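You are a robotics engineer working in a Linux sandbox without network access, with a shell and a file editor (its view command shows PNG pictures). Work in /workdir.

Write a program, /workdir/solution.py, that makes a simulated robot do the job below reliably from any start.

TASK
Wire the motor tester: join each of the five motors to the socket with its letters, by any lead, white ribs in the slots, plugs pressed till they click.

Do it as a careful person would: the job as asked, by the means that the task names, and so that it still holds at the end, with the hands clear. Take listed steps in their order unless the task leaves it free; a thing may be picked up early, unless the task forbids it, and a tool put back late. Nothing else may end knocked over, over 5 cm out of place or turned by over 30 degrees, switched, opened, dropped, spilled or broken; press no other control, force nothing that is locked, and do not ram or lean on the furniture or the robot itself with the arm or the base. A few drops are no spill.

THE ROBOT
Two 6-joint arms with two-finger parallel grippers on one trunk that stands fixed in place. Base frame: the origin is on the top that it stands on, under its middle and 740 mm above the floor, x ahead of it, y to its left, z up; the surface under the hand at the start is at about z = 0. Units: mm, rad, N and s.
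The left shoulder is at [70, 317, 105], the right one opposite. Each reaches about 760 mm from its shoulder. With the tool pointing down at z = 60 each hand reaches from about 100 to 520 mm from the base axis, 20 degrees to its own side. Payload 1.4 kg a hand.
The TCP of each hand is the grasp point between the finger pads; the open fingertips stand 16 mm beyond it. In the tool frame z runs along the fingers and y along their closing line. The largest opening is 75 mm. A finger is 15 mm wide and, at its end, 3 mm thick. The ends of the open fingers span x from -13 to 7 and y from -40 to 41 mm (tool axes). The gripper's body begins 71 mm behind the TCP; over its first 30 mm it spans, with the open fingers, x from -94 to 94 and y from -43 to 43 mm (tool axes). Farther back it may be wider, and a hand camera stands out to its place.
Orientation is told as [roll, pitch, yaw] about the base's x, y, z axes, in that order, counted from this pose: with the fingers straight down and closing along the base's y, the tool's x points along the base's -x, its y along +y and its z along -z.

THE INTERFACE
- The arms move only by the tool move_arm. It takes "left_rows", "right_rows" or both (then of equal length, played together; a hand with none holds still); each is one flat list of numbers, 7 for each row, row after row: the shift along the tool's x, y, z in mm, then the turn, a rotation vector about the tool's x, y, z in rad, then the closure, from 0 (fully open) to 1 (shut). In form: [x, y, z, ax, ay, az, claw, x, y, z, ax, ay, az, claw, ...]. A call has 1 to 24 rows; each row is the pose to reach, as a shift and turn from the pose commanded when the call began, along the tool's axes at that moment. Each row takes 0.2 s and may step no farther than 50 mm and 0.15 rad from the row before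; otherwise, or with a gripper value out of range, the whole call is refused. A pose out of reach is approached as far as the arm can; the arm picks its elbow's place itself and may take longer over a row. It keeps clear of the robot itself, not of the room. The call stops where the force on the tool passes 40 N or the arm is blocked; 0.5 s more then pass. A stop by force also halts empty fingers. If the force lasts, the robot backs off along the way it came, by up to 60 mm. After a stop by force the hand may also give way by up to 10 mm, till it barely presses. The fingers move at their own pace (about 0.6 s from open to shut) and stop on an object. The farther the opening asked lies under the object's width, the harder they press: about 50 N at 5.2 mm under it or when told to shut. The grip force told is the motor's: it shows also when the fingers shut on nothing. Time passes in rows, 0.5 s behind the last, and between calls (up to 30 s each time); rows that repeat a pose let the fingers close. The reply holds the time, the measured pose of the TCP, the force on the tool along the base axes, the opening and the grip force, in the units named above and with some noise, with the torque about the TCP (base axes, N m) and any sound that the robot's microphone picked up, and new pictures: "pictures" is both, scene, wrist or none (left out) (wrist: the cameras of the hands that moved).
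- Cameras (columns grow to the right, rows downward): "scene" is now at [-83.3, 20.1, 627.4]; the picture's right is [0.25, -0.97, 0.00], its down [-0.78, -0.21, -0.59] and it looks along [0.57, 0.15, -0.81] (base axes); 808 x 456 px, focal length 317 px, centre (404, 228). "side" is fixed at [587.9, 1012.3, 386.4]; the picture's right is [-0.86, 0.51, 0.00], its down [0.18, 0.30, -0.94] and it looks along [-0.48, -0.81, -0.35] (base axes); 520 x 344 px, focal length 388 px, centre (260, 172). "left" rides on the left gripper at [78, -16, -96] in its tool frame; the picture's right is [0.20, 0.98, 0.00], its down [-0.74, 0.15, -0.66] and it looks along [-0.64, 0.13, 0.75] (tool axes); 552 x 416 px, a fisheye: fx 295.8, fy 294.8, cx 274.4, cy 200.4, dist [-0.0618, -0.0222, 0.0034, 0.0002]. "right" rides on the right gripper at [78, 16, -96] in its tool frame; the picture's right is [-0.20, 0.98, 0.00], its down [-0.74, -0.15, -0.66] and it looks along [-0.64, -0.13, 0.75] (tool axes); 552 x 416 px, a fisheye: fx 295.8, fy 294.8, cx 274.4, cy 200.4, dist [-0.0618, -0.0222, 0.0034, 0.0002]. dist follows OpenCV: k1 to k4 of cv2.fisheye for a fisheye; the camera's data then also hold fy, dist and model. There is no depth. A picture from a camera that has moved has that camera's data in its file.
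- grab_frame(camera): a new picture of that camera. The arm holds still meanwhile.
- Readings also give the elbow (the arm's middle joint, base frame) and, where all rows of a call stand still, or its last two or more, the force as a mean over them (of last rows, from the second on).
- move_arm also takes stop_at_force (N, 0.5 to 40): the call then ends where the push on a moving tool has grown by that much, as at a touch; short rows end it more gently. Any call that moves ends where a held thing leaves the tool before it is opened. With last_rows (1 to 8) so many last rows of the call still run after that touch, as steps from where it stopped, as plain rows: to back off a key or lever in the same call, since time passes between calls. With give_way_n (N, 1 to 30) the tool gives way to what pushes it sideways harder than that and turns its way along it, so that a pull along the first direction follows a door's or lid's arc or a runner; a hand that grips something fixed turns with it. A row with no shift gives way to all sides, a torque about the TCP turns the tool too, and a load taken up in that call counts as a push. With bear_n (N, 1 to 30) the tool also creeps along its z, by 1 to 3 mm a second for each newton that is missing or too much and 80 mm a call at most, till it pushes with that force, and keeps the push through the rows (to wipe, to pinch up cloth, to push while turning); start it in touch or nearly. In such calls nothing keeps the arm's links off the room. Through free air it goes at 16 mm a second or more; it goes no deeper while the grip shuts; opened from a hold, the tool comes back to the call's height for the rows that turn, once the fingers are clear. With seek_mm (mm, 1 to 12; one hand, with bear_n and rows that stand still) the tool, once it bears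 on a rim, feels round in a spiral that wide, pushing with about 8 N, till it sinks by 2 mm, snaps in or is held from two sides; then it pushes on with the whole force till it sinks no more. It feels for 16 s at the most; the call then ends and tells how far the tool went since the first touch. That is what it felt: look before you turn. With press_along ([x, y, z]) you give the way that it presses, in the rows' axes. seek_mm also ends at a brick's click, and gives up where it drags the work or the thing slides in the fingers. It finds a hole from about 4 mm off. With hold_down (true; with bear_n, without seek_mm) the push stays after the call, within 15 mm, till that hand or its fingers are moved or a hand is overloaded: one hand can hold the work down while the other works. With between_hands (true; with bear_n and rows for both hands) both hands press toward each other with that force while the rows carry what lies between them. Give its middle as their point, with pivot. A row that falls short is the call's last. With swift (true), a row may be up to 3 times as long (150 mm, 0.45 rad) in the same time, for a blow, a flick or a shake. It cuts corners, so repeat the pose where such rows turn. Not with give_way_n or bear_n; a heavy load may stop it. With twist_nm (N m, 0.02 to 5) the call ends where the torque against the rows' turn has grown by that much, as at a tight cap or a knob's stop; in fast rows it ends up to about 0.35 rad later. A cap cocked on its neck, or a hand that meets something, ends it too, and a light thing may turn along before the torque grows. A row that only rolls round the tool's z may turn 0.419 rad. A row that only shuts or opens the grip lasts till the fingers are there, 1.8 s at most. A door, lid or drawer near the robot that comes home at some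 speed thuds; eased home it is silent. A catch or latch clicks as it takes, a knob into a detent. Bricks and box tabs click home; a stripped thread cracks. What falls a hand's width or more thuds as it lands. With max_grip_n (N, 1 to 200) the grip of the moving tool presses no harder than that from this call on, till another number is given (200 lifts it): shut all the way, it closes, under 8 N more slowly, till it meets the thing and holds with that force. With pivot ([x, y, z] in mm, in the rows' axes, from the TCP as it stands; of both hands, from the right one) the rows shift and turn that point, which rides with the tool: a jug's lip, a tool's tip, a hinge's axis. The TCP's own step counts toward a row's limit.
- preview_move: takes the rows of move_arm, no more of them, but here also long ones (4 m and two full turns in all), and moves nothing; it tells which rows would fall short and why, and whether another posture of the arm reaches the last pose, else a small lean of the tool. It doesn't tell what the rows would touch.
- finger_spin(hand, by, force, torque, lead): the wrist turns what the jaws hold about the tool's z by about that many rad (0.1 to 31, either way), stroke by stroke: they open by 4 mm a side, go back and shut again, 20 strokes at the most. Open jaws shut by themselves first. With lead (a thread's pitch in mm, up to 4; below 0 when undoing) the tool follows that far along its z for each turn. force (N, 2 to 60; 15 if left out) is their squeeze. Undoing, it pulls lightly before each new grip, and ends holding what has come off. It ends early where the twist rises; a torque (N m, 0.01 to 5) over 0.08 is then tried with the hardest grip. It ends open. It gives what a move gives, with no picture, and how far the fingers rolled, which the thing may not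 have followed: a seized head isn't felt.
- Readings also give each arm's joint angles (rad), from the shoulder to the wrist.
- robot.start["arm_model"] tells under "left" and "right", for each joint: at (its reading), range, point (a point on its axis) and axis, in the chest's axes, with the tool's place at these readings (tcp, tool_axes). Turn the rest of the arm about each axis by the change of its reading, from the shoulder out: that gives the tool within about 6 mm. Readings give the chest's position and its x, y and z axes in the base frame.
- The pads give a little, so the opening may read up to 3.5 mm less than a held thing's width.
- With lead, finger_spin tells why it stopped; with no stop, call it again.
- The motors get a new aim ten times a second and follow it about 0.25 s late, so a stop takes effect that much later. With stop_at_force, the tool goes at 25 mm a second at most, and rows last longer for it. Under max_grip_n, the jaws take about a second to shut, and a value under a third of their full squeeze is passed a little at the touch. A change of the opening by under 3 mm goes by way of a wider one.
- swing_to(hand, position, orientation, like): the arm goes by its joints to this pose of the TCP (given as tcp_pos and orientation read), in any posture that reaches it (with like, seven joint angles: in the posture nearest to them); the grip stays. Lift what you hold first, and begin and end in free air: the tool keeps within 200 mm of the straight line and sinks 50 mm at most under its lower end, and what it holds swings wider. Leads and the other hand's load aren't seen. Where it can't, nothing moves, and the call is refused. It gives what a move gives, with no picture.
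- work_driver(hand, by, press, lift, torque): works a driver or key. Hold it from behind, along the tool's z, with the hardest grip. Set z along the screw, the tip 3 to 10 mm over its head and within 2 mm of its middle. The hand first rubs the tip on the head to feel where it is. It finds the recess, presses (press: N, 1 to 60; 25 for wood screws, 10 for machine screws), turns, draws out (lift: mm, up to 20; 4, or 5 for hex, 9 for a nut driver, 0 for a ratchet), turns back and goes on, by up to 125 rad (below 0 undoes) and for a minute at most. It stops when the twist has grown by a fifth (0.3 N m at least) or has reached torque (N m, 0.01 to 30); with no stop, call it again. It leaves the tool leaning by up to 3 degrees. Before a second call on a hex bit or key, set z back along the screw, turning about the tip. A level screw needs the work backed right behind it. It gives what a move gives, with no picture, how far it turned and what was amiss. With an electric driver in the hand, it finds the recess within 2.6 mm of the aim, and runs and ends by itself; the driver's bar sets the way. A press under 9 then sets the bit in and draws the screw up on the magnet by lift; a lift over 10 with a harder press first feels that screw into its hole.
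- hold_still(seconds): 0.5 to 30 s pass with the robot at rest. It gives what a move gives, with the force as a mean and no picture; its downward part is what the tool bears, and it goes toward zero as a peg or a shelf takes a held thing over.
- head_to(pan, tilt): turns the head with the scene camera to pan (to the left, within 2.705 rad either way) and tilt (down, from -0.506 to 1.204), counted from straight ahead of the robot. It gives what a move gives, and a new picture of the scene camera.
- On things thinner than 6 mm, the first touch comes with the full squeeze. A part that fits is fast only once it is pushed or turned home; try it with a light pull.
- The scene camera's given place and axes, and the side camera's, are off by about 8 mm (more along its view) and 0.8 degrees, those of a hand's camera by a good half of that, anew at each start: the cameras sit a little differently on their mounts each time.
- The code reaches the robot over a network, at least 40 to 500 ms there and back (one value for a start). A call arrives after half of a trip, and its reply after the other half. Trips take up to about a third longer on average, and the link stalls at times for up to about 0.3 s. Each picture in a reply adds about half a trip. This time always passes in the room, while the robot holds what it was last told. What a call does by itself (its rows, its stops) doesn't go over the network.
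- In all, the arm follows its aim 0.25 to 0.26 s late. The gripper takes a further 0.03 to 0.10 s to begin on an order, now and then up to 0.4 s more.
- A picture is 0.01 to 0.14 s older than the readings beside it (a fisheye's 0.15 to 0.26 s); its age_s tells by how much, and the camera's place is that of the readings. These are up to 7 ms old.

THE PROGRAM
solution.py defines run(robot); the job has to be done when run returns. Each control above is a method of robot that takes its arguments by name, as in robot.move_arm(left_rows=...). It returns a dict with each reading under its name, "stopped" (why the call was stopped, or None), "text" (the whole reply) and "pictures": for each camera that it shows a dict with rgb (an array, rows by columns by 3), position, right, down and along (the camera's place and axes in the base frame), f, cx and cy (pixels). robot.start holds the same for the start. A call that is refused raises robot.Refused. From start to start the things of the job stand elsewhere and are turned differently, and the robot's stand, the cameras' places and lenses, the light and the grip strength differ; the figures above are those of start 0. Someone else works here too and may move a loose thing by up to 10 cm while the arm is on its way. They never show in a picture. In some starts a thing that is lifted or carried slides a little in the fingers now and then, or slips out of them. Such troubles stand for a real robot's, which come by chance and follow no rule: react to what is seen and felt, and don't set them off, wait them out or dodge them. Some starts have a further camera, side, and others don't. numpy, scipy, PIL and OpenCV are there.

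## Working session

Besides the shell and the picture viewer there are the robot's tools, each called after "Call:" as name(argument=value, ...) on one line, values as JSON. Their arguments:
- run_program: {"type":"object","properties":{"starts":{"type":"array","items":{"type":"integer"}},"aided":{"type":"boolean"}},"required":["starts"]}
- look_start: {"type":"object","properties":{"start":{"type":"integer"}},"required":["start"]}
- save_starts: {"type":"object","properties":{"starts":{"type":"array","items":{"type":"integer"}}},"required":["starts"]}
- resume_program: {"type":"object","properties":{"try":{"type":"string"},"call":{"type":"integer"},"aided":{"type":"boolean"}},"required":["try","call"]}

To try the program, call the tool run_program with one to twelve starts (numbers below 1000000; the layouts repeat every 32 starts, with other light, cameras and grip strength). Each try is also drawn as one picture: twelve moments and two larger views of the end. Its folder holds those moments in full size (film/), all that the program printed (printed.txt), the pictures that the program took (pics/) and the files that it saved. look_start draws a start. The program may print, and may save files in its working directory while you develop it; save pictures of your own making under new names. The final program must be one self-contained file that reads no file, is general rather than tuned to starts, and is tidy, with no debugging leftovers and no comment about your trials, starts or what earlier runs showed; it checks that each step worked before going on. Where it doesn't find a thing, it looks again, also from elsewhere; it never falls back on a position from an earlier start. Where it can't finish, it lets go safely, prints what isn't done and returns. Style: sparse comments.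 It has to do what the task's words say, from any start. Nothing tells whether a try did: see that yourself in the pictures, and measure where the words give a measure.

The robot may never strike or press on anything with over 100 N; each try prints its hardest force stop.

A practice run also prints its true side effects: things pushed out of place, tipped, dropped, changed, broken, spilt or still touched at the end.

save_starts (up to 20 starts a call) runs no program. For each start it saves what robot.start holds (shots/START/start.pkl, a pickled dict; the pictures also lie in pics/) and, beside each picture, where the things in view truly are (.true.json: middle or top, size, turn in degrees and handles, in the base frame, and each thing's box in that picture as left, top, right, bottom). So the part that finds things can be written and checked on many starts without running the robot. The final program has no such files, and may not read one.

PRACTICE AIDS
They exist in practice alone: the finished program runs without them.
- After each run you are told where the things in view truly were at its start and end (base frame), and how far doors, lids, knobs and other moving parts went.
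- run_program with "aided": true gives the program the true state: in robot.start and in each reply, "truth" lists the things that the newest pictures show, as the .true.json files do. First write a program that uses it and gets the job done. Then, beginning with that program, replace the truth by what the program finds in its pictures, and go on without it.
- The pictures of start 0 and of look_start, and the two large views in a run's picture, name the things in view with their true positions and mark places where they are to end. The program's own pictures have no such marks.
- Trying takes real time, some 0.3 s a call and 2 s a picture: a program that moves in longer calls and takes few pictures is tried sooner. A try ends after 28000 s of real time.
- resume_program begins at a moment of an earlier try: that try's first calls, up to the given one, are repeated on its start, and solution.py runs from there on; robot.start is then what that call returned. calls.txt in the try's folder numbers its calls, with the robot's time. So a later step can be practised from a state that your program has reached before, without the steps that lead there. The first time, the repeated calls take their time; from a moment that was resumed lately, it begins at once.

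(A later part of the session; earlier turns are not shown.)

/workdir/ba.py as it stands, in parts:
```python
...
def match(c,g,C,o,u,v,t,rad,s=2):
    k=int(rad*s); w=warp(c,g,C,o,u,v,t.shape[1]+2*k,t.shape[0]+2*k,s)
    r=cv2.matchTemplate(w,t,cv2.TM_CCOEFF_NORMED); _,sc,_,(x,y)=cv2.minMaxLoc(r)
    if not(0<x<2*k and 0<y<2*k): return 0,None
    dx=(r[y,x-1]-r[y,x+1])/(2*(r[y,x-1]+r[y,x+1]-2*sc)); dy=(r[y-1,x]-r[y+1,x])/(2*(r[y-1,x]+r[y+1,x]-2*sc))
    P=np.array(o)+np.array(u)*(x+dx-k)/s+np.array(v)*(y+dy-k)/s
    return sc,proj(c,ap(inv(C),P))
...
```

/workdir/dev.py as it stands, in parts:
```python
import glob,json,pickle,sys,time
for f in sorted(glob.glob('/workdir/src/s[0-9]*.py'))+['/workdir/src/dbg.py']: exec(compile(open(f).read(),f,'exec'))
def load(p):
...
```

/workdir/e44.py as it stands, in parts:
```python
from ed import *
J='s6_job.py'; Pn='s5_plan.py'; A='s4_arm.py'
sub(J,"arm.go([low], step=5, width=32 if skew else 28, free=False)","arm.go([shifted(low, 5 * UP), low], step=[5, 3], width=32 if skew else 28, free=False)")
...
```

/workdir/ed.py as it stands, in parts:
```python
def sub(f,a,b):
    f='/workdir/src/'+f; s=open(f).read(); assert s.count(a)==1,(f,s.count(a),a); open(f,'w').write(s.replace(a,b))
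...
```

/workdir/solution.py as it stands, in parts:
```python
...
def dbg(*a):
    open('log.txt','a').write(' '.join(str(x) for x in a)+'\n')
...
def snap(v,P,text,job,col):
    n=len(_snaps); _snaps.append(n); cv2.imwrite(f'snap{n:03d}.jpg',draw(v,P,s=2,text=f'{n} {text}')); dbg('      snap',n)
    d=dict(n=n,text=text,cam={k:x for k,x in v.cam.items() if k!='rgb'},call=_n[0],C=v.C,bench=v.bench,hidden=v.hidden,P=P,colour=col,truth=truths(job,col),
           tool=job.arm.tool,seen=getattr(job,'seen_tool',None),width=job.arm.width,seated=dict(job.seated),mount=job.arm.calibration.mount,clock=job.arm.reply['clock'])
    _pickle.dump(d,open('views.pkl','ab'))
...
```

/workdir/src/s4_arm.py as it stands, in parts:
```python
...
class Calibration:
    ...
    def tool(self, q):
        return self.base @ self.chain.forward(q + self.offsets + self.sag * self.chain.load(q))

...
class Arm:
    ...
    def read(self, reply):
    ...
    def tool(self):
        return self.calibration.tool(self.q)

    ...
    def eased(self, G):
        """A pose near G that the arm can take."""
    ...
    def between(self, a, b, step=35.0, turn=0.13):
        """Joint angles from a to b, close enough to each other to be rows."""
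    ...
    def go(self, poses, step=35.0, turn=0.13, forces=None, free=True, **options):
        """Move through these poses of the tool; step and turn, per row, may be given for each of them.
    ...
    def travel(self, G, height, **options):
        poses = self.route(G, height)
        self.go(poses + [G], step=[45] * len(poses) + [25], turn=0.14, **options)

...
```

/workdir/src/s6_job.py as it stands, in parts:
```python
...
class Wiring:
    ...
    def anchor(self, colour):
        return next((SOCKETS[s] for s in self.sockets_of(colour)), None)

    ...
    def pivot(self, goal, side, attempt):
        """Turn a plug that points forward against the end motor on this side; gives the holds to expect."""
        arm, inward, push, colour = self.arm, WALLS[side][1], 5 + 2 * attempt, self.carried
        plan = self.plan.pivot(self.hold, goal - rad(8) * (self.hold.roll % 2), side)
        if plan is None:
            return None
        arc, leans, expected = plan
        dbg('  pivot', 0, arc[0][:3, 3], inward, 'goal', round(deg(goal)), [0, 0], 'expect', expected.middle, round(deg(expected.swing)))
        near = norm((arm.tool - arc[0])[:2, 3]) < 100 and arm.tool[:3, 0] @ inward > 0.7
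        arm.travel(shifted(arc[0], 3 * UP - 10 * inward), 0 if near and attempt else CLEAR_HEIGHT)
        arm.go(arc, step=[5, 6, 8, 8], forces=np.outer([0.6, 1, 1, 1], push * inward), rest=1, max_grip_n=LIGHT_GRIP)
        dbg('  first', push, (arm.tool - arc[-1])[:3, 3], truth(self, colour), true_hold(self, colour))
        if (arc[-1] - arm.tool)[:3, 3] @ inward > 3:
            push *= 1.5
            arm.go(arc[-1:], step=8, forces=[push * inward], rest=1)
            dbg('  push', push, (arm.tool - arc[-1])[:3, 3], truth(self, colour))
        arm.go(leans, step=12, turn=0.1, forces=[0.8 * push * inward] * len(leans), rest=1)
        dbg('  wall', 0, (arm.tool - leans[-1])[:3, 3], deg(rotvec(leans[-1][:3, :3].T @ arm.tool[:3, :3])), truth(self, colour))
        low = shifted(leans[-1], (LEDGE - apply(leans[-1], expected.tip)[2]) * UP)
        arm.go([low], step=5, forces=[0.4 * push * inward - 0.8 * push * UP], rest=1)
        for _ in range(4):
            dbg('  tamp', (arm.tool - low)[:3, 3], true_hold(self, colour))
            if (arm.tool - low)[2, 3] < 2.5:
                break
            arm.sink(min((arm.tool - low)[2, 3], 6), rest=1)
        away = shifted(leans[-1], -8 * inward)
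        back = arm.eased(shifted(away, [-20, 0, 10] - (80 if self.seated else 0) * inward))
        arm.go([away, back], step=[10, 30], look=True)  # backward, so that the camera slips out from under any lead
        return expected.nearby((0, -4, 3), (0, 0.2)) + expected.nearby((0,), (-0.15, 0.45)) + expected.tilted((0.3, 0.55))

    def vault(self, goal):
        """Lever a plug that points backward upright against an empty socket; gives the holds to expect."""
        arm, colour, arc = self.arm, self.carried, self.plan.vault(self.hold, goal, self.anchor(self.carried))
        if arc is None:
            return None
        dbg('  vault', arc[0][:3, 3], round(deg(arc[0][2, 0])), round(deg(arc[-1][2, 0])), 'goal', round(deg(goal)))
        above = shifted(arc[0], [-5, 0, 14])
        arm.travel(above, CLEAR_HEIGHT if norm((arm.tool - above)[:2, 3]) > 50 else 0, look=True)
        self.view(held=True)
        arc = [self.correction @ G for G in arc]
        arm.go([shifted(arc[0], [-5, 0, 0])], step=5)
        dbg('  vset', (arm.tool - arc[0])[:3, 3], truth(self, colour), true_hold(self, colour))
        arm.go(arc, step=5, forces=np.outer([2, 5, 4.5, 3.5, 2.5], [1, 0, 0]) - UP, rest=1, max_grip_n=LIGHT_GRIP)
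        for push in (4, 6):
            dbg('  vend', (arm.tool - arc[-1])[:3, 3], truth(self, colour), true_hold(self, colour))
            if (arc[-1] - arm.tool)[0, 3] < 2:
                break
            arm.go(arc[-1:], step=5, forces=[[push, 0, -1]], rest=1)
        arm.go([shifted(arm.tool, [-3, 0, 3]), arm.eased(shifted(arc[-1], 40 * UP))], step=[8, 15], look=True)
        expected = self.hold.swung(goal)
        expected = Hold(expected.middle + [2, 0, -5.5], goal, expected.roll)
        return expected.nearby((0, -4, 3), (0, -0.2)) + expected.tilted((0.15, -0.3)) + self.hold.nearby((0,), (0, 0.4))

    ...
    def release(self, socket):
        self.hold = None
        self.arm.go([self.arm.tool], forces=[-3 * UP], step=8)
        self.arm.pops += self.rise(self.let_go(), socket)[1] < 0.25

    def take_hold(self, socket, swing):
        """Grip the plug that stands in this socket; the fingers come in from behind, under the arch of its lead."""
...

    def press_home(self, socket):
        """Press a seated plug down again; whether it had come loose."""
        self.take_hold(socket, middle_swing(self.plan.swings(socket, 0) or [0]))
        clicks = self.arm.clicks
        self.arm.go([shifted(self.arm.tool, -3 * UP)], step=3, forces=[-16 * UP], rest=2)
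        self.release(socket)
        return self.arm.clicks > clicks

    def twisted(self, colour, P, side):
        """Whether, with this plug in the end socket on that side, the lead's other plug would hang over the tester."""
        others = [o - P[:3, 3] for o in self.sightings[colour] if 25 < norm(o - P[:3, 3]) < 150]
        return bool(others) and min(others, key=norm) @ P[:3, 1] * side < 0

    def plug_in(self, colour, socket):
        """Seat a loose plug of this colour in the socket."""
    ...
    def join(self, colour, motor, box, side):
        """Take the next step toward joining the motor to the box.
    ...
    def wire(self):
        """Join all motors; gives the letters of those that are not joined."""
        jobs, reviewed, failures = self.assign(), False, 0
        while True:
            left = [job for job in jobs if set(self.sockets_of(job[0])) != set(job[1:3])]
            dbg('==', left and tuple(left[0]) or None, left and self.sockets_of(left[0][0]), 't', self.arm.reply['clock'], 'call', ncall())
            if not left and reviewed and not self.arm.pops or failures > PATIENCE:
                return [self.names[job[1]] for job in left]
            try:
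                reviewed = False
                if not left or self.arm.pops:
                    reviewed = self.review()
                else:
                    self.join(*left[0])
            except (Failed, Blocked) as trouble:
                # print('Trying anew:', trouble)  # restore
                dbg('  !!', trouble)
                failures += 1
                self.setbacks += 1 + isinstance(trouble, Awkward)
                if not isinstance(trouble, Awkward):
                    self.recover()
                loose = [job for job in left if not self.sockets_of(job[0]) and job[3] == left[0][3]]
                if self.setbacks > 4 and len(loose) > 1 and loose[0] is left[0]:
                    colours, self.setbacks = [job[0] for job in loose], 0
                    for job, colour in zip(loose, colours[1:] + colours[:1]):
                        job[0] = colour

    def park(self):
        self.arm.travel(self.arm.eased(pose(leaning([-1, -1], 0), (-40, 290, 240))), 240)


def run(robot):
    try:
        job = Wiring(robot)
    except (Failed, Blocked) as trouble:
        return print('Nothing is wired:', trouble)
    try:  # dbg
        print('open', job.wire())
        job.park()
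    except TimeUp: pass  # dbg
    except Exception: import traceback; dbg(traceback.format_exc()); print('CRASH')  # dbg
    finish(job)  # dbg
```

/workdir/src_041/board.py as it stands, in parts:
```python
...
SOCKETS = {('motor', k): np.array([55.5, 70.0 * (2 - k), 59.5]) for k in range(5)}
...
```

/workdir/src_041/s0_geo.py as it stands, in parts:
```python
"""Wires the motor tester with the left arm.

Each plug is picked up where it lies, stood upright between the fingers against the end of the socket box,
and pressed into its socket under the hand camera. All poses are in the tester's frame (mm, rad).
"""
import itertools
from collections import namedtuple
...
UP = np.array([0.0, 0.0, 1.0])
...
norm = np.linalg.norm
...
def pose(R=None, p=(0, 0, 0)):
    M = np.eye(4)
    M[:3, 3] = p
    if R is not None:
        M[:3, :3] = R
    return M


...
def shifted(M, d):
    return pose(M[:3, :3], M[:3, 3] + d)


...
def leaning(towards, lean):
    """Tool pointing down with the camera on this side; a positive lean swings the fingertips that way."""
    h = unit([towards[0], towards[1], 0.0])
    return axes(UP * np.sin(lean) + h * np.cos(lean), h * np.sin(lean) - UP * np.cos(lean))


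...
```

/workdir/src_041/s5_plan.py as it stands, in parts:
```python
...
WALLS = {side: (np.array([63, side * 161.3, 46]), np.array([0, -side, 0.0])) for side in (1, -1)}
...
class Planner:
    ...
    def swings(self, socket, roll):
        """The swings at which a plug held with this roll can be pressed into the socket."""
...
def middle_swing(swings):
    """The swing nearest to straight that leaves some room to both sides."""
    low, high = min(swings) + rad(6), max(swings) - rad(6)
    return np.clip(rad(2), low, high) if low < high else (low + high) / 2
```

```bash
cd /workdir && cat > t95.py <<'EOF'
import re,glob
for d in sorted(glob.glob('runs/04[01]_start*')):
    L=[l for l in open(d+'/log.txt').read().split('\n') if 'snap ' not in l or 'HEARD' in l]
    for i,l in enumerate(L):
        if l.startswith('  rise') and i+4<len(L):
            j=i+1; gos=[]
            while L[j].startswith('    go') or 'HEARD' in L[j] or 'short' in L[j]: gos.append(L[j]); j+=1
            F=[k for k,g in enumerate(gos) if g.endswith('F')]
            if len(F)==2:
                s=re.search(r"\('(\w)\w+', (\d)",l); f=lambda g:re.sub(r'\s+',' ',re.search(r'err \[(.*?)\]',g)[1]).strip()
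                k=next(m for m in L[j:] if m.startswith('  rise')); z=lambda m:[t for t in re.findall(r'<\[(.*?)\]',m) if (t.split()[0].startswith('-'))==(s[1]=='b')]
                print(d[5:].replace('_start',':'),s[1]+s[2],'pre',f(gos[F[0]-1]) if 'go' in gos[F[0]-1] else gos[F[0]-1],'| press',f(gos[F[0]]),'| rel',f(gos[F[1]]),'|',[t.split()[-1] for t in z(l)+z(k)],[g.split()[1] for g in gos if 'HEARD' in g])
EOF
python3 t95.py | tr -d "'" | cut -c1-120
```

```text
040:45 m0 pre 0.9 0.3 1. | press -0.1 -1.2 0.6 | rel -0.2 0.5 1.8 | [70., 69.] []
040:45 m4 pre -0.3 1. -0.1 | press 0.1 0.4 0.4 | rel 0.1 0.1 1.7 | [69., 69.] []
040:45 b1 pre 2.6 -3.7 -0.1 | press 0.4 -0.8 0.4 | rel 1.4 -0.7 3.3 | [49., 49.] []
040:63 m0 pre 0.2 -0.2 -0.3 | press 0.2 -0.9 1.2 | rel -0. 0. 1.4 | [69., 69.] []
040:63 m4 pre 0.5 -0.8 -0.3 | press 0.7 1.5 1.5 | rel -0. 0.3 1.3 | [69., 69.] []
040:65 m0 pre -1. 0. -0.7 | press 0.4 -0.3 0.1 | rel -0.2 0.5 2.4 | [70., 69.] []
040:65 m4 pre -0.6 0.5 -0.3 | press 0.3 1.4 -0.4 | rel -0.1 -0.1 2.4 | [69., 69.] []
040:65 b1 pre 4. -4.2 -5.1 | press -0.4 0. 0.1 | rel 2.3 0.3 2.8 | [49., 48.] []
040:66 m0 pre 1.3 -0.5 0.8 | press -0.7 -0.5 -0.6 | rel 0.3 -0.2 3.2 | [70., 69.] []
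040:66 m4 pre 0.6 0.1 -0.9 | press -1.4 -0.1 -1.5 | rel 0.6 -0.1 2.8 | [69., 69.] []
040:66 m4 pre -0. -0.5 0.9 | press -1.6 -0.3 -1.6 | rel 1.3 0.4 2.7 | [69., 69.] []
040:68 m0 pre 0.9 -1.1 -0.1 | press 0.2 -0.9 1.3 | rel 0.3 -0.3 1.3 | [70., 69.] []
040:68 m4 pre 0.3 -0.6 0.5 | press -0.2 0.2 0.9 | rel 0.5 0.1 1.7 | [69., 69.] []
040:69 m0 pre 0.7 -0.4 -1. | press 0.5 -0.5 1.3 | rel 0.4 -0.2 1.3 | [70., 69.] []
040:73 m0 pre 0.4 -0.2 0.2 | press -0.3 0.4 -0.2 | rel 0.1 0.3 2.3 | [69., 69.] []
040:73 m4 pre -1.1 -0.6 -0.3 | press 0.2 0.3 0.7 | rel -0.3 -0.1 2.2 | [69., 69.] []
040:74 m0 pre 0.8 -0.9 0.4 | press -0.1 -0.6 1.1 | rel 0.4 0.1 1.7 | [69., 69.] []
040:74 m4 pre 0.8 0.3 -0.2 | press 0.5 1.4 0.1 | rel -0. 0.4 1.8 | [69., 69.] []
040:74 b2 pre 1.8 -1.2 2. | press -0.3 1.3 1.2 | rel 0.2 -0.2 0.8 | [49., 48.] []
040:74 b4 pre 1.6 -0.6 1. | press -0.2 1.2 0.6 | rel 0.2 -0.1 1.4 | [49., 48.] []
040:75 m0 pre 0.4 -1.2 0.5 | press 0.1 -0.6 1.2 | rel 0.1 -0. 1.1 | [69., 69.] []
040:75 m4 pre -0.7 0.3 -0.1 | press 0.1 0.5 1.3 | rel -0.3 -0.6 1.3 | [69., 69.] []
040:75 b3 pre 1.4 -0.7 -0.1 | press 0.6 0.3 1.8 | rel -0.2 -0.4 0.7 | [49., 48.] []
040:76 m0 pre -0.2 -0.2 0.7 | press 0.1 -0.8 1.5 | rel -0.1 0.3 1.2 | [69., 70.] []
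040:76 m4 pre 0.9 0.6 -0.6 | press 0.8 1.3 1. | rel -0.2 -0.1 1.5 | [69., 69.] []
040:90 m0 pre -0.8 -1. -0.2 | press 0.3 -0.5 1. | rel -0. 0. 1.6 | [69., 69.] []
040:90 m4 pre -0.7 0. -0.4 | press -0.3 0.4 0.3 | rel 0.3 0.2 1.8 | [69., 69.] []
040:92 b1 pre -0.4 -0.7 0.3 | press -0.1 -0. 1.8 | rel -0. -0.3 0.6 | [49., 48.] []
041:70 m0 pre 0.4 -0.9 -0.9 | press 0.6 -0.1 0.7 | rel -0. -0.1 1.5 | [70., 69.] []
041:70 m4 pre -0.2 0.5 -1.2 | press 0.4 0.4 1.3 | rel -0.2 -0.5 1.5 | [69., 69.] []
041:70 b2 pre -0.6 -0.4 0.1 | press -0.1 -0.4 1.8 | rel -0.1 -0.6 0.8 | [49., 49.] []
041:70 b4 pre -0. 0.8 -0.7 | press 0.5 0.5 1.8 | rel -0.3 -0.4 0.9 | [48., 48.] []
041:70 b2 pre 0.3 0.3 0.8 | press 0.2 -0.2 1.8 | rel -0.3 -0.3 0.6 | [49., 48.] []
041:70 b3 pre 0.3 -1.3 -0.5 | press 0.1 -0. 1.8 | rel -0. -0.7 1.2 | [48., 48.] []
041:79 m0 pre 1.6 -0. 0.6 | press 0.2 -0.6 1.9 | rel 0.1 0.1 0.8 | [69., 69.] []
041:79 m4 pre -0.5 -0.3 -1.2 | press 0.5 0.4 1.1 | rel -0.2 0.2 1.4 | [69., 69.] []
041:81 m0 pre -0.3 -0.4 -0.3 | press -0.1 0.8 1.3 | rel -0.3 0.6 1. | [69., 69.] []
041:81 m4 pre -0.9 0.4 -0.6 | press 0.3 0.4 1. | rel -0.3 -0.2 1.3 | [69., 69.] []
041:83 m0 pre 0.4 -0. -0.5 | press -0.6 -1.9 2.1 | rel 0.1 0.4 0.1 | [69., 69.] []
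041:83 m4 pre -1.5 -0. 0.4 | press -0.4 1.3 2.7 | rel 0.3 -0.6 0.4 | [69., 70.] []
041:85 m0 pre -0. -0.7 -1. | press 0.4 -0. 1.6 | rel -0.5 0.1 1. | [69., 69.] []
041:85 m4 pre -0.6 0.4 0.8 | press 0.1 0.8 1.7 | rel -0. -0.6 0.9 | [69., 69.] []
041:86 m0 pre 0.1 -0. -0.9 | press -0.5 -0.1 0.2 | rel -0.1 0. 2. | [69., 69.] []
041:86 m4 pre -0.2 -0.5 0.8 | press -0.2 0.4 0.7 | rel -0. -0.5 2.4 | [69., 69.] []
041:87 m0 pre 0.2 0.2 -0.7 | press -0.1 -0.6 0.6 | rel 0.4 -0.7 1.7 | [69., 69.] []
041:87 m4 pre -0.2 0.2 0.1 | press 0.2 0.5 0.3 | rel 0.1 -0.2 2.5 | [69., 69.] []
041:87 b4 pre 0.5 -0.3 -0.7 | press 0.7 0.5 0.9 | rel -0.1 -0.5 1.5 | [49., 48.] []
041:87 b3 pre 1.4 -1.6 0.4 | press 0.2 0.1 1.2 | rel 0.1 -0.6 1.4 | [48., 48.] []
041:87 b0 pre 0.7 0.2 0.5 | press -0.2 -0.5 0.1 | rel 0.1 0.2 1.3 | [50., 48.] []
041:88 m0 pre -0.2 -0.7 0.4 | press 0.1 -0.3 0.7 | rel 0.3 0.1 2.2 | [69., 69.] []
041:88 m4 pre -0.2 0.4 -1. | press 0. 0. 0.2 | rel -0.4 -0.4 1.8 | [70., 69.] []
041:89 m0 pre 0.7 -0.2 -0.6 | press 0.6 -1.1 1. | rel -0.3 0.6 1.6 | [69., 69.] []
041:89 m4 pre 1. 0.1 3.4 | press 0.2 0.9 0. | rel 0.1 -0.4 1.8 | [69., 69.] []
041:91 m0 pre 0.6 -0.4 -0.3 | press 1.3 1.2 8.5 | rel 0.2 -0.5 2. | [69., 71.] []
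041:91 m4 pre -0.1 -0.1 1.2 | press 0.6 0.6 1. | rel -0.7 -0.9 0.9 | [69., 69.] []
041:93 m0 pre -0.9 -0.8 -0.6 | press 0.5 -1.2 0.5 | rel -0.2 -0.5 1.8 | [69., 69.] []
041:93 m4 pre -1.1 0.5 -0.8 | press -0.1 0. 0.6 | rel 0.3 0.3 1.9 | [69., 69.] []
041:94 m0 pre -0.3 -0.8 0.4 | press 0.6 -0.8 0.4 | rel -0.9 0.9 1.4 | [70., 69.] []
041:94 m4 pre -0.6 0.1 -0.3 | press -0. 0.1 1.1 | rel -0. -0.1 1.3 | [69., 69.] []
```

```bash
cd /workdir && cat > t96.py <<'EOF'
from dev import *
import re
rows=[]
for d in sorted(glob.glob('runs/04[01]_start*')):
    L=open(d+'/log.txt').read().split('\n'); cur={}
    for l in L:
        if l.startswith('=='): cur={}
        m=re.match(r"  rise \('(\w+)', (\d)\) \[(.*?)\] ([\d.]+)",l)
        if m:
            s=(m[1],int(m[2])); T=[np.array(t.split(),float) for t in re.findall(r'<\[(.*?)\]',l)]; T=[t for t in T if norm((t-SOCKETS[s])[:2])<3]
            e=cur.setdefault(s,[[],None]); e[0].append((float(m[3].split()[2]),float(m[4])))
            if T: e[1]=T[0][2]-(69 if m[1]=='motor' else 48)
        if l.startswith('  review'):
            R=eval(l[l.index('{'):])
            if len(R)==10:
                for s,e in cur.items(): rows.append((s[0][0]+str(s[1]),e[1],R[s[0][0]+str(s[1])],e[0],d[5:]))
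for k in sorted({r[0] for r in rows}):
    print(k,*[f'z{z}: '+(str(np.percentile(v,[0,25,50,75,100])) if len(v)>4 else str(v)) for z in (0,1,2) for v in [[r[2] for r in rows if r[0]==k and r[1]==z]] if v])
for r in rows:
    if r[1] is not None and r[1]>=2: print(r)
EOF
python3 t96.py
```

```text
b0 z0: [-3.  -0.9 -0.6  0.1  1.3] z1: [-0.9 -0.3  0.   1.5  2.5] z2: [4.1]
b1 z0: [-2.2 -0.8 -0.3 -0.1  1.2] z1: [-0.6  0.2  1.3  2.5  6. ]
b2 z0: [-2.3 -1.4 -0.2  0.6  2. ] z1: [1.7, 3.9, 4.6, 3.7] z2: [0.4, 0.4]
b3 z0: [-4.5 -0.4  0.6  1.3  3.2] z1: [2.2, 0.7, 5.3]
b4 z0: [-0.4  0.5  1.1  1.8  2.7] z1: [0.5 1.6 1.7 2.1 3.2]
m0 z0: [-3.2 -1.7 -1.1 -0.7  0. ] z1: [-1.9] z2: [0.1]
m1 z0: [-1.2 -0.2  0.1  0.8  1.6] z1: [-0.9  0.   0.4  0.4  0.6]
m2 z0: [-0.5  0.2  0.9  1.4  2.4]
m3 z0: [-1.2 -0.1  0.4  0.8  1.3] z1: [0.2 0.7 1.1 1.5 2.3]
m4 z0: [-1.4 -0.2  0.1  0.4  3.1] z1: [-0.3]
('b2', np.float64(2.0), 0.4, [(-1.1, 0.61), (0.4, 0.68), (3.2, 0.73)], '040_start45')
('b2', np.float64(2.0), 0.4, [(-0.5, 0.68), (0.4, 0.73), (3.2, 0.75)], '040_start65')
('b0', np.float64(2.0), 4.1, [(4.1, 0.68), (-1.1, 0.69), (5.8, 0.64), (1.8, 0.87), (1.4, 0.76)], '041_start87')
('m0', np.float64(2.0), 0.1, [(0.9, 0.78), (-0.8, 0.77)], '041_start91')
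```

```bash
cd /workdir && grep -h -B3 "short.*force" runs/041_start87/log.txt | cut -c1-230; cat > e45.py <<'EOF'
from ed import *
J='s6_job.py'; Pn='s5_plan.py'; A='s4_arm.py'
between(J,"    def press_home(self","    def twisted(",'''    def press_home(self, socket):
        """Press a seated plug down again; whether it had come loose."""
        arm, clicks = self.arm, self.arm.clicks
        for _ in range(2):
            self.take_hold(socket, middle_swing(self.plan.swings(socket, 0) or [0]))
            G = arm.tool
            arm.go([shifted(G, -3 * UP)], step=3, forces=[-16 * UP], rest=2)
            went_down = arm.tool[2, 3] < G[2, 3] + 1
            self.release(socket)
            if went_down:
                break
        return arm.clicks > clicks

''')
between(J,"    def park(self):","    try:  # dbg",'''    def park(self):
        try:
            self.arm.travel(self.arm.eased(pose(leaning([-1, -1], 0), (-40, 290, 240))), 240)
        except Blocked as trouble:
            print('The hand is not parked:', trouble)


def run(robot):
    try:
        job = Wiring(robot)
    except (Failed, Blocked) as trouble:
        print('No motor is joined:', trouble)
        return
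    # left = job.wire()  # restore
    # job.park()  # restore
    # print(f"Not joined: {', '.join(left)}." if left else 'All five motors are joined.')  # restore
''')
sub(J,"arm, inward, push, colour = self.arm, WALLS[side][1], 5 + 2 * attempt, self.carried\n","arm, inward, push = self.arm, WALLS[side][1], 5 + 2 * attempt\n        colour = self.carried  # dbg\n")
sub(J,"arm, colour, arc = self.arm, self.carried, self.plan.vault(self.hold, goal, self.anchor(self.carried))\n","arm, arc = self.arm, self.plan.vault(self.hold, goal, self.anchor(self.carried))\n        colour = self.carried  # dbg\n")
between('s0_geo.py','"""Wires the motor tester','import itertools','''"""Wires the motor tester with the left arm.

Each plug is picked up where it lies, stood upright between the fingers against an end motor or an empty socket,
and pressed into its socket under the hand camera till it clicks. Poses are in the tester's frame (mm, rad).
"""
''')
EOF
python3 e45.py; cat > clean.py <<'EOF'
import glob,re
out=[]
for f in sorted(glob.glob('/workdir/src/s[0-9]*.py')):
    for l in open(f).read().split('\n'):
        s=l.strip()
        if s.startswith(('dbg(','snap(')) or s.endswith('# dbg'): continue
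        if s.endswith('# restore'): l=l.replace('# ','',1)[:-len('  # restore')]
        out.append(l.rstrip())
t='\n'.join(out)
t=re.sub(r'\n{4,}','\n\n\n',t).rstrip()+'\n'
open('/workdir/solution.py','w').write(t)
EOF
python3 clean.py && python3 -c "import solution" && wc solution.py && grep -n "dbg\|snap(\|truth\|deg(\|ncall\|open(" solution.py; awk 'length>140' solution.py | wc -l; sed -n 1,365p solution.py
```

```text
   fix 9 [-0.6  0.4 -0.   0.1 -0.1  0.3] call 370
  rise ('box', 0) [-0.2  0.7  0.7] 0.87 <[-55. 100.  49.] y-90 t1> <[55. 70. 69.] y-90 t1>
      snap 223
  short 24.108908350518178 stopped in row 5 (left hand): the force on the tool passed its limit at 40 N (the readings are from after the stop); the commanded pose is now the measured one [-45.7 100.6  82.1]
2
"""Wires the motor tester with the left arm.

Each plug is picked up where it lies, stood upright between the fingers against an end motor or an empty socket,
and pressed into its socket under the hand camera till it clicks. Poses are in the tester's frame (mm, rad).
"""
import itertools
from collections import namedtuple

import cv2
import numpy as np
from scipy.optimize import linear_sum_assignment
from scipy.spatial.transform import Rotation

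UP = np.array([0.0, 0.0, 1.0])
rad = np.radians
norm = np.linalg.norm


# ---------------------------------------------------------------- geometry
def rot(v):
    return cv2.Rodrigues(np.asarray(v, float))[0]


def rotvec(R):
    return Rotation.from_matrix(R).as_rotvec()


def pose(R=None, p=(0, 0, 0)):
    M = np.eye(4)
    M[:3, 3] = p
    if R is not None:
        M[:3, :3] = R
    return M


def inv(M):
    return pose(M[:3, :3].T, -M[:3, :3].T @ M[:3, 3])


def apply(M, P):
    return np.asarray(P, float) @ M[:3, :3].T + M[:3, 3]


def twist(x):
    return pose(rot(x[3:6]), x[:3])


def untwist(M):
    return np.r_[M[:3, 3], rotvec(M[:3, :3])]


def shifted(M, d):
    return pose(M[:3, :3], M[:3, 3] + d)


def unit(v):
    return np.asarray(v, float) / (norm(v) + 1e-12)


def from_segment(p, a, b):
    return norm(p - a - np.clip((p - a) @ (b - a) / ((b - a) @ (b - a)), 0, 1) * (b - a))


def heading(angle):
    return np.array([np.cos(angle), np.sin(angle), 0.0])


def axes(x, z):
    """Rotation with this z axis and its x axis as near to x as can be."""
    z = unit(z)
    x = unit(x - (x @ z) * z)
    return np.array([x, np.cross(z, x), z]).T


def leaning(towards, lean):
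    """Tool pointing down with the camera on this side; a positive lean swings the fingertips that way."""
    h = unit([towards[0], towards[1], 0.0])
    return axes(UP * np.sin(lean) + h * np.cos(lean), h * np.sin(lean) - UP * np.cos(lean))


def camera_pose(cam):
    return pose(axes(np.array(cam['right'], float), cam['along']), cam['position'])


def project(cam, P):
    P = np.asarray(P, float)
    if 'dist' not in cam:
        return P[..., :2] / np.maximum(P[..., 2:], 1e-3) * cam['f'] + [cam['cx'], cam['cy']]
    r = np.hypot(P[..., 0], P[..., 1]) + 1e-9
    t = np.minimum(np.arctan2(r, P[..., 2]), 1.5)
    d = t * np.polyval([*cam['dist'][::-1], 1], t * t) / r
    return np.stack([cam['f'] * d * P[..., 0] + cam['cx'], cam['fy'] * d * P[..., 1] + cam['cy']], -1)


def ray(cam, U):
    U = np.asarray(U, float)
    x, y = (U[..., 0] - cam['cx']) / cam['f'], (U[..., 1] - cam['cy']) / cam.get('fy', cam['f'])
    d = np.hypot(x, y) + 1e-9
    t = np.arctan(d)
    if 'dist' in cam:
        for _ in range(10):
            t = d / np.polyval([*cam['dist'][::-1], 1], np.minimum(t * t, 2.2))
    return np.stack([np.sin(t) * x / d, np.sin(t) * y / d, np.cos(t)], -1)


def gauss_newton(residual, x, robust=0, scale=1.0, rounds=4):
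    """Least squares; the first `robust` residuals get Cauchy weights. Gives x, the residuals and the weighted Jacobian."""
    x = np.array(x, float)
    for _ in range(rounds):
        r = residual(x)
        w = np.ones(len(r))
        w[:robust] = (1 + (r[:robust] / scale) ** 2) ** -0.5
        J = np.array([(residual(x + 1e-5 * e) - r) / 1e-5 for e in np.eye(len(x))]).T * w[:, None]
        x -= np.linalg.solve(J.T @ J + 1e-9 * np.eye(len(x)), J.T @ (r * w))
    return x, residual(x), J


# ---------------------------------------------------------------- outlines
# Hue, its tolerance and the least saturation of each plug, in a picture balanced so that the bench has its usual colour.
HUES = {'red': (-1, 11, 0.33), 'orange': (18, 7.5, 0.42), 'yellow': (42, 6.5, 0.54), 'green': (115, 50, 0.2), 'blue': (230, 35, 0.15)}
BENCH = np.array([180.0, 147, 98])


def bench_colour(rgb):
    small = rgb[::4, ::4].astype(np.float32)
    hue, saturation, value = cv2.split(cv2.cvtColor(small / 255, cv2.COLOR_RGB2HSV))
    bench = (hue > 22) & (hue < 55) & (saturation > 0.28) & (saturation < 0.62) & (value > 0.4)
    return np.median(small[bench], 0) if bench.sum() > 300 else None


def likeness(rgb, colour, bench):
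    """0..1: how much each pixel looks like a plug of this colour."""
    seen = cv2.GaussianBlur(rgb, (0, 0), 1.0 if colour == 'yellow' else 0.6)
    rgb = np.float32(seen * BENCH / bench)
    hue, saturation, _ = cv2.split(cv2.cvtColor(rgb / 255, cv2.COLOR_RGB2HSV))
    middle, tolerance, least = HUES[colour]
    off = ((hue - middle + 180) % 360 - 180) / tolerance
    if colour == 'yellow':  # in the shade the bench comes close to it; overexposed it turns greenish
        least = least + 0.025 * np.maximum(0, 40 - hue)
        off[(seen[..., 0] > 240) & (off > 0)] *= 0.35
    return (np.clip(3 - 2.5 * np.abs(off), 0, 1) * np.clip((saturation - least) / 0.08 + 0.5, 0, 1)
            * np.clip(np.ptp(rgb, axis=-1) / 6.3 - 1, 0, 1))


def sample(image, U):
    U = U.astype(np.float32)
    flat = U.reshape(len(U), -1, 2)
    out = cv2.remap(image, flat[..., 0], flat[..., 1], cv2.INTER_LINEAR, borderMode=cv2.BORDER_REPLICATE)
    return out.reshape(U.shape[:-1] + image.shape[2:])

def hull(cam, P):
    U = project(cam, P)
    i = cv2.convexHull(U.astype(np.float32), returnPoints=False).ravel()
    e = np.roll(U[i], -1, 0) - U[i]
    length = norm(e, axis=1) + 1e-9
    return i, U[i], np.c_[e[:, 1], -e[:, 0]] / length[:, None], length

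def outside(h, U):
    """Signed distance in pixels from a convex outline."""
    return (U @ h[2].T - (h[1] * h[2]).sum(1)).max(-1)

def outline(cam, X, parts, hidden=(), step=2.0):
    """Points (part's frame) on the joint outline of convex parts, and their outward normals in the picture."""
    hulls = [hull(cam, apply(X, V)) for V in parts]
    points, normals = [np.zeros((0, 3))], [np.zeros((0, 2))]
    for k, (V, (i, _, n, length)) in enumerate(zip(parts, hulls)):
        for a, b, nn, l in zip(V[i], V[np.roll(i, -1)], n, length):
            if l < 3:
                continue
            m = max(1, int((l - 2) / step))
            t = (1 + (l - 2) * (np.arange(m) + 0.5) / m) / l
            P = a + t[:, None] * (b - a)
            U = project(cam, apply(X, P))
            keep = np.ones(m, bool)
            for j, h in enumerate(hulls):
                if j != k:
                    keep &= outside(h, U + nn * 1.5) > 0.8
            for h in hidden:
                keep &= outside(h, U - nn) > 0.5
            points.append(P[keep])
            normals.append(np.tile(nn, (keep.sum(), 1)))
    return np.concatenate(points), np.concatenate(normals)

def find_edges(image, like, U, N, reach):
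    """Offsets along N at which `like` falls off, refined on the colours; and the strength of each."""
    t = np.arange(-reach - 2, reach + 2.01, 0.5)
    L = sample(like, U[:, None] + t[:, None] * N[:, None])
    S = np.cumsum(np.pad(L, ((0, 0), (1, 0))), 1)
    k = np.arange(4, len(t) - 4)
    fall = ((S[:, k] - S[:, k - 4]) - (S[:, k + 5] - S[:, k + 1])) / 4
    best = np.argmax(fall - 0.15 * (t[k] / reach) ** 2, 1)
    at, strength = t[k][best], fall[np.arange(len(U)), best]
    s = np.arange(-2, 2.01, 0.5)
    for _ in range(2):
        I = sample(image, U[:, None] + (at[:, None] + s)[..., None] * N[:, None])
        inner, outer = I[:, :2].mean(1), I[:, -2:].mean(1)
        d = inner - outer
        mix = ((I - outer[:, None]) * d[:, None]).sum(-1) / ((d * d).sum(-1)[:, None] + 1)
        at = at + np.clip(np.clip(mix[:, 1:-1], -0.1, 1.1).sum(1) * 0.5 - 1.75, -0.7, 0.7)
    return at, strength

def block(x, y, z, bevel=0.0):
    P = [[a, b, c] for c in z for a, b in
         [(x[0] + bevel, y[0]), (x[1] - bevel, y[0]), (x[1], y[0] + bevel), (x[1], y[1] - bevel),
          (x[1] - bevel, y[1]), (x[0] + bevel, y[1]), (x[0], y[1] - bevel), (x[0], y[0] + bevel)]]
    return np.array(P, float)


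# ---------------------------------------------------------------- the tester
GLYPHS = {
    'X': (0.92, [[(0, 0), (.23, 0), (.92, 1), (.69, 1)], [(0, 1), (.23, 1), (.92, 0), (.69, 0)]]),
    'Y': (0.92, [[(0, 1), (.23, 1), (.46, .58), (.69, 1), (.92, 1), (.56, .42), (.56, 0), (.36, 0), (.36, .42)]]),
    'E': (0.80, [[(0, 0), (.8, 0), (.8, .165), (.2, .165), (.2, .425), (.74, .425), (.74, .585), (.2, .585),
                  (.2, .835), (.78, .835), (.78, 1), (0, 1)]]),
    'Z': (0.82, [[(0, 0), (.82, 0), (.82, .165), (.24, .165), (.78, .85), (.78, 1), (.04, 1), (.04, .835),
                  (.54, .835), (0, .15)]]),
    'L': (0.76, [[(0, 0), (.76, 0), (.76, .165), (.2, .165), (.2, 1), (0, 1)]]),
    'R': (0.92, [[(0, 0), (.2, 0), (.2, .38), (.45, .38), (.68, 0), (.92, 0), (.65, .42), (.8, .52), (.86, .7),
                  (.8, .88), (.68, .97), (.5, 1), (0, 1), (0, .84), (.52, .84), (.62, .79), (.65, .69), (.62, .59),
                  (.52, .54), (.2, .54), (.2, .84), (0, .84)]])}
NAMES = ('X', 'Y', 'ZL', 'ZR', 'E')
SOCKETS = {('motor', k): np.array([55.0, 70.0 * (2 - k), 62.9]) for k in range(5)}
SOCKETS.update({('box', k): np.array([-55.0, 50.0 * (2 - k), 41.8]) for k in range(5)})
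FLAT = np.array([[0, -1.0, 0], [-1.0, 0, 0]])
UPRIGHT = np.array([[0, -1.0, 0], [0, 0, -1.0]])
LABELS = {'motor': (18.2, 70, 6.2, FLAT, (30, 22), 17.5, 180, 1.5), 'box': (-84.85, 50, 30.2, FLAT, (30.4, 20.2), 16.1, 60, 2.5),
          'face': (42.7, 70, 30.1, UPRIGHT, (30, 23), 19.0, 230, 0)}
PX = 2
SOLIDS = np.array([[(-115, -180, -9), (122, 180, 6)], [(-101, -132.5, 0), (-34, 132.5, 30)]]
                  + [[(42, y - 22, 0), (85, y + 22, 52)] for y in range(-140, 141, 70)]
                  + [[(85, y - 6, 24), (106, y + 6, 36)] for y in range(-140, 141, 70)]
                  + [[p - (6.8, 9.3, 11), p + (6.8, 9.3, 0)] for p in SOCKETS.values()], float)


def support(P, margin=0.0):
    """Height of the bench, plate, box or motor under each point."""
    over = ((P[:, None, :2] > SOLIDS[:7, 0, :2] + margin) & (P[:, None, :2] < SOLIDS[:7, 1, :2] - margin)).all(-1)
    return (over * SOLIDS[:7, 1, 2]).max(1)


def stencil(width, height, shapes):
    """Grey picture, PX pixels to the mm, of (polygon in mm, grey) shapes."""
    W, H = round(width * PX), round(height * PX)
    im = np.zeros((H * 8, W * 8), np.uint8)
    for polygon, grey in shapes:
        cv2.fillPoly(im, [np.int32(np.round(np.array(polygon) * [8 * PX, -8 * PX] + [W * 4 - 0.5, H * 4 - 0.5]))], grey)
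    return cv2.GaussianBlur(cv2.resize(im, (W, H), interpolation=cv2.INTER_AREA).astype(np.float32), (0, 0), 0.8)

def oblong(w, h, y=0.0): return [(-w / 2, y - h / 2), (w / 2, y - h / 2), (w / 2, y + h / 2), (-w / 2, y + h / 2)]

def label(text, w, h, size, ground, margin):
    shapes = [(oblong(99, 99), ground), (oblong(w, h), 230)]
    x = -(sum(GLYPHS[c][0] + 0.13 for c in text) - 0.13) / 2
    for c in text:
        shapes += [((np.array(p) + [x, -0.5]) * size, 40) for p in GLYPHS[c][1]]
        x += GLYPHS[c][0] + 0.13
    return stencil(w + 2 * margin, h + 2 * margin, shapes)

def label_mark(row, k, name):
    """(place, axes, stencil, least score, weight) of a label; without a name, a blend of all that it may bear."""
    x, pitch, z, plane, (w, h), size, ground, margin = LABELS[row]
    pictures = [label(n, w, h, {'ZL': 14.7, 'ZR': 13.3}.get(n, size), ground, margin) for n in ([name] if name else NAMES)]
    return np.array([x, pitch * (2 - k), z]), plane, np.mean(pictures, 0), 0.66 if name else 0.55, 1.0 if plane is FLAT else 0.5


def landmarks(names):
    """Everything on the tester that is tracked; `names` holds the letters that are known, by socket."""
    marks = [label_mark(row, k, names.get((row, k))) for row in ('motor', 'box') for k in range(5)]
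    marks += [label_mark('face', k, names['motor', k]) for k in range(5) if names]
    rim = stencil(21, 16, [(oblong(99, 99), 70), (oblong(18.6, 13.6), 220), (oblong(14, 9.4), 130), (oblong(4, 3, -5.4), 140)])
    return marks + [(p, FLAT, rim, 0.6, 0.5) for p in SOCKETS.values()]


def unwarp(cam, image, X, centre, axes, W, H, px=PX):
    a, b = (np.arange(W) - (W - 1) / 2) / px, (np.arange(H) - (H - 1) / 2) / px
    U = project(cam, apply(X, centre + a[None, :, None] * axes[0] + b[:, None, None] * axes[1])).astype(np.float32)
    return cv2.remap(image, U[..., 0], U[..., 1], cv2.INTER_LINEAR)

def search_board(cam, marks, centre=(300.0, 270.0), span=(140, 220)):
    grey = cv2.cvtColor(cam['rgb'], cv2.COLOR_RGB2GRAY).astype(np.float32)
    best = 0.0, pose(p=[*centre, 0])
    stencils = [cv2.GaussianBlur(cv2.resize(m[2], None, fx=0.25, fy=0.25, interpolation=cv2.INTER_AREA), (0, 0), 0.6) for m in marks[:10]]
    for yaw in np.radians(np.arange(-20, 21, 2.0)):
        B = pose(rot([0, 0, yaw]), [*centre, 0])
        votes = 0
        for m, t in zip(marks, stencils):
            seen = unwarp(cam, grey, inv(camera_pose(cam)) @ B, m[0], FLAT, span[1] + t.shape[1], span[0] + t.shape[0], 0.5)
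            score = np.nan_to_num(cv2.matchTemplate(seen + 0.01, t, cv2.TM_CCOEFF_NORMED))
            votes = votes + np.maximum(cv2.dilate(score, np.ones((3, 3))) - 0.45, 0)
        _, top, _, (x, y) = cv2.minMaxLoc(cv2.GaussianBlur(votes, (0, 0), 0.8))
        if top > best[0]:
            best = top, B @ pose(p=np.array([x - span[1] / 2, y - span[0] / 2]) * 2 @ FLAT)
    return best

def match_mark(cam, grey, X, mark, reach):
    """Score and pixel of the best match within `reach` mm of where the pose X puts the mark."""
    centre, axes, t = mark[:3]
    P = apply(X, centre)
    u, slant = project(cam, P), -(X[:3, :3] @ np.cross(axes[1], axes[0])) @ P / norm(P)
    margin = 8 - 2 * reach if reach > 4 else 8
    if slant < 0.15 or P[2] < 20 or min(*u, *(grey.shape[::-1] - u)) < margin:
        return 0.0, None
    k = int(reach * PX)
    seen = unwarp(cam, grey, X, centre, axes, t.shape[1] + 2 * k, t.shape[0] + 2 * k)
    size = norm(project(cam, apply(X, centre + axes)) - u, axis=1)
    blur = np.clip(0.7 * PX / size - 0.5, 0.01, 5)
    r = cv2.matchTemplate(seen + 0.01, cv2.GaussianBlur(t, (0, 0), blur[0], sigmaY=blur[1]), cv2.TM_CCOEFF_NORMED)
    _, score, _, (x, y) = cv2.minMaxLoc(np.nan_to_num(r))
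    if not (0 < x < 2 * k and 0 < y < 2 * k):
        return 0.0, None
    dx = (r[y, x - 1] - r[y, x + 1]) / (2 * (r[y, x - 1] + r[y, x + 1] - 2 * score) - 1e-9)
    dy = (r[y - 1, x] - r[y + 1, x]) / (2 * (r[y - 1, x] + r[y + 1, x] - 2 * score) - 1e-9)
    return score, project(cam, apply(X, centre + np.array([x + dx - k, y + dy - k]) / PX @ axes))

def track_board(cam, X, marks, reach, doubt):
    """The tester's pose in the camera's frame, starting from X, which may be off by `doubt` (mm, rad).

    Gives the pose, its information matrix and the number of marks that agree; None if it isn't seen.
    """
    grey = cv2.cvtColor(cam['rgb'], cv2.COLOR_RGB2GRAY).astype(np.float32)
    x, spread = np.zeros(6), np.repeat(doubt, 3)
    for r in ([reach] if reach > 5 else []) + [4, 2]:
        Y = twist(x) @ X
        found = [(m, match_mark(cam, grey, Y, m, r)) for m in (marks[:10] if r > 9 else marks)]
        found = [(m[0], u, m[4] * min(1, (s - m[3]) / 0.15 + 0.3)) for m, (s, u) in found if s > m[3]]
        if len(found) < 2:
            return None
        P, U, W = (np.array(v) for v in zip(*found))
        if r > 5:
            D = U - project(cam, apply(Y, P))
            near = norm(D[:, None] - D, axis=-1) < 4 + 0.35 * r
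            P, U, W = (v[near[np.argmax(near @ W)]] for v in (P, U, W))

        def residual(x):
            return np.r_[((project(cam, apply(twist(x) @ X, P)) - U) * W[:, None]).ravel() / 0.2, x / spread]
        for scale in (30, 6, 2):
            x, res, J = gauss_newton(residual, x, 2 * len(P), scale, 2)
    agree = (norm(res[:-6].reshape(-1, 2), axis=1) * 0.2 / W < 1.0).sum()
    return (twist(x) @ X, J[:-6].T @ J[:-6], agree) if agree >= (4 if reach > 9 else 2) else None


def catch_board(cam, X, marks):
    """As track_board, from a rough guess. The row of motors repeats itself, so the search starts from several places."""
    fixes = [track_board(cam, X @ pose(p=[x, y, 0]), marks, 30, (15, 0.07)) for x in (0, -25, 25) for y in (0, -35, 35)]
    return max(filter(None, fixes), key=lambda f: f[2], default=None)


def read_names(views):
    """The letters at each socket, from (picture, the tester's pose in it) pairs; None unless they are plain to see."""
    names = {}
    greys = [(cam, cv2.cvtColor(cam['rgb'], cv2.COLOR_RGB2GRAY).astype(np.float32), X) for cam, X in views]
    for row in ('motor', 'box'):
        marks = [label_mark(row, k, name) for k in range(5) for name in NAMES]
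        scores = np.array([[match_mark(*view, m, 3)[0] for m in marks] for view in greys]).reshape(-1, 5, 5)
        order = linear_sum_assignment((scores ** 3).sum(0), maximize=True)[1]
        if not len(scores) or np.sort(scores.max(0)[range(5), order])[1] < 0.78:
            return None
        names.update({(row, k): NAMES[j] for k, j in enumerate(order)})
    return names


# ---------------------------------------------------------------- plugs and fingers
PLUG = [block((-6.3, 6.3), (-8.05, 8.05), (-16, 6), 1.25), block((-4.1, 4.1), (-6.9, 6.9), (6, 16), 0.4),
        block((0, 5.7), (-1.6, 1.6), (6, 16))]
RELIEF = block((-3.2, 3.2), (-3.2, 3.2), (-26, -16), 1.75)Traceback (most recent call last):
  File "<string>", line 1, in <module>
    import solution
  File "/workdir/solution.py", line 1905
    print('open', job.wire())
IndentationError: unexpected indent
```

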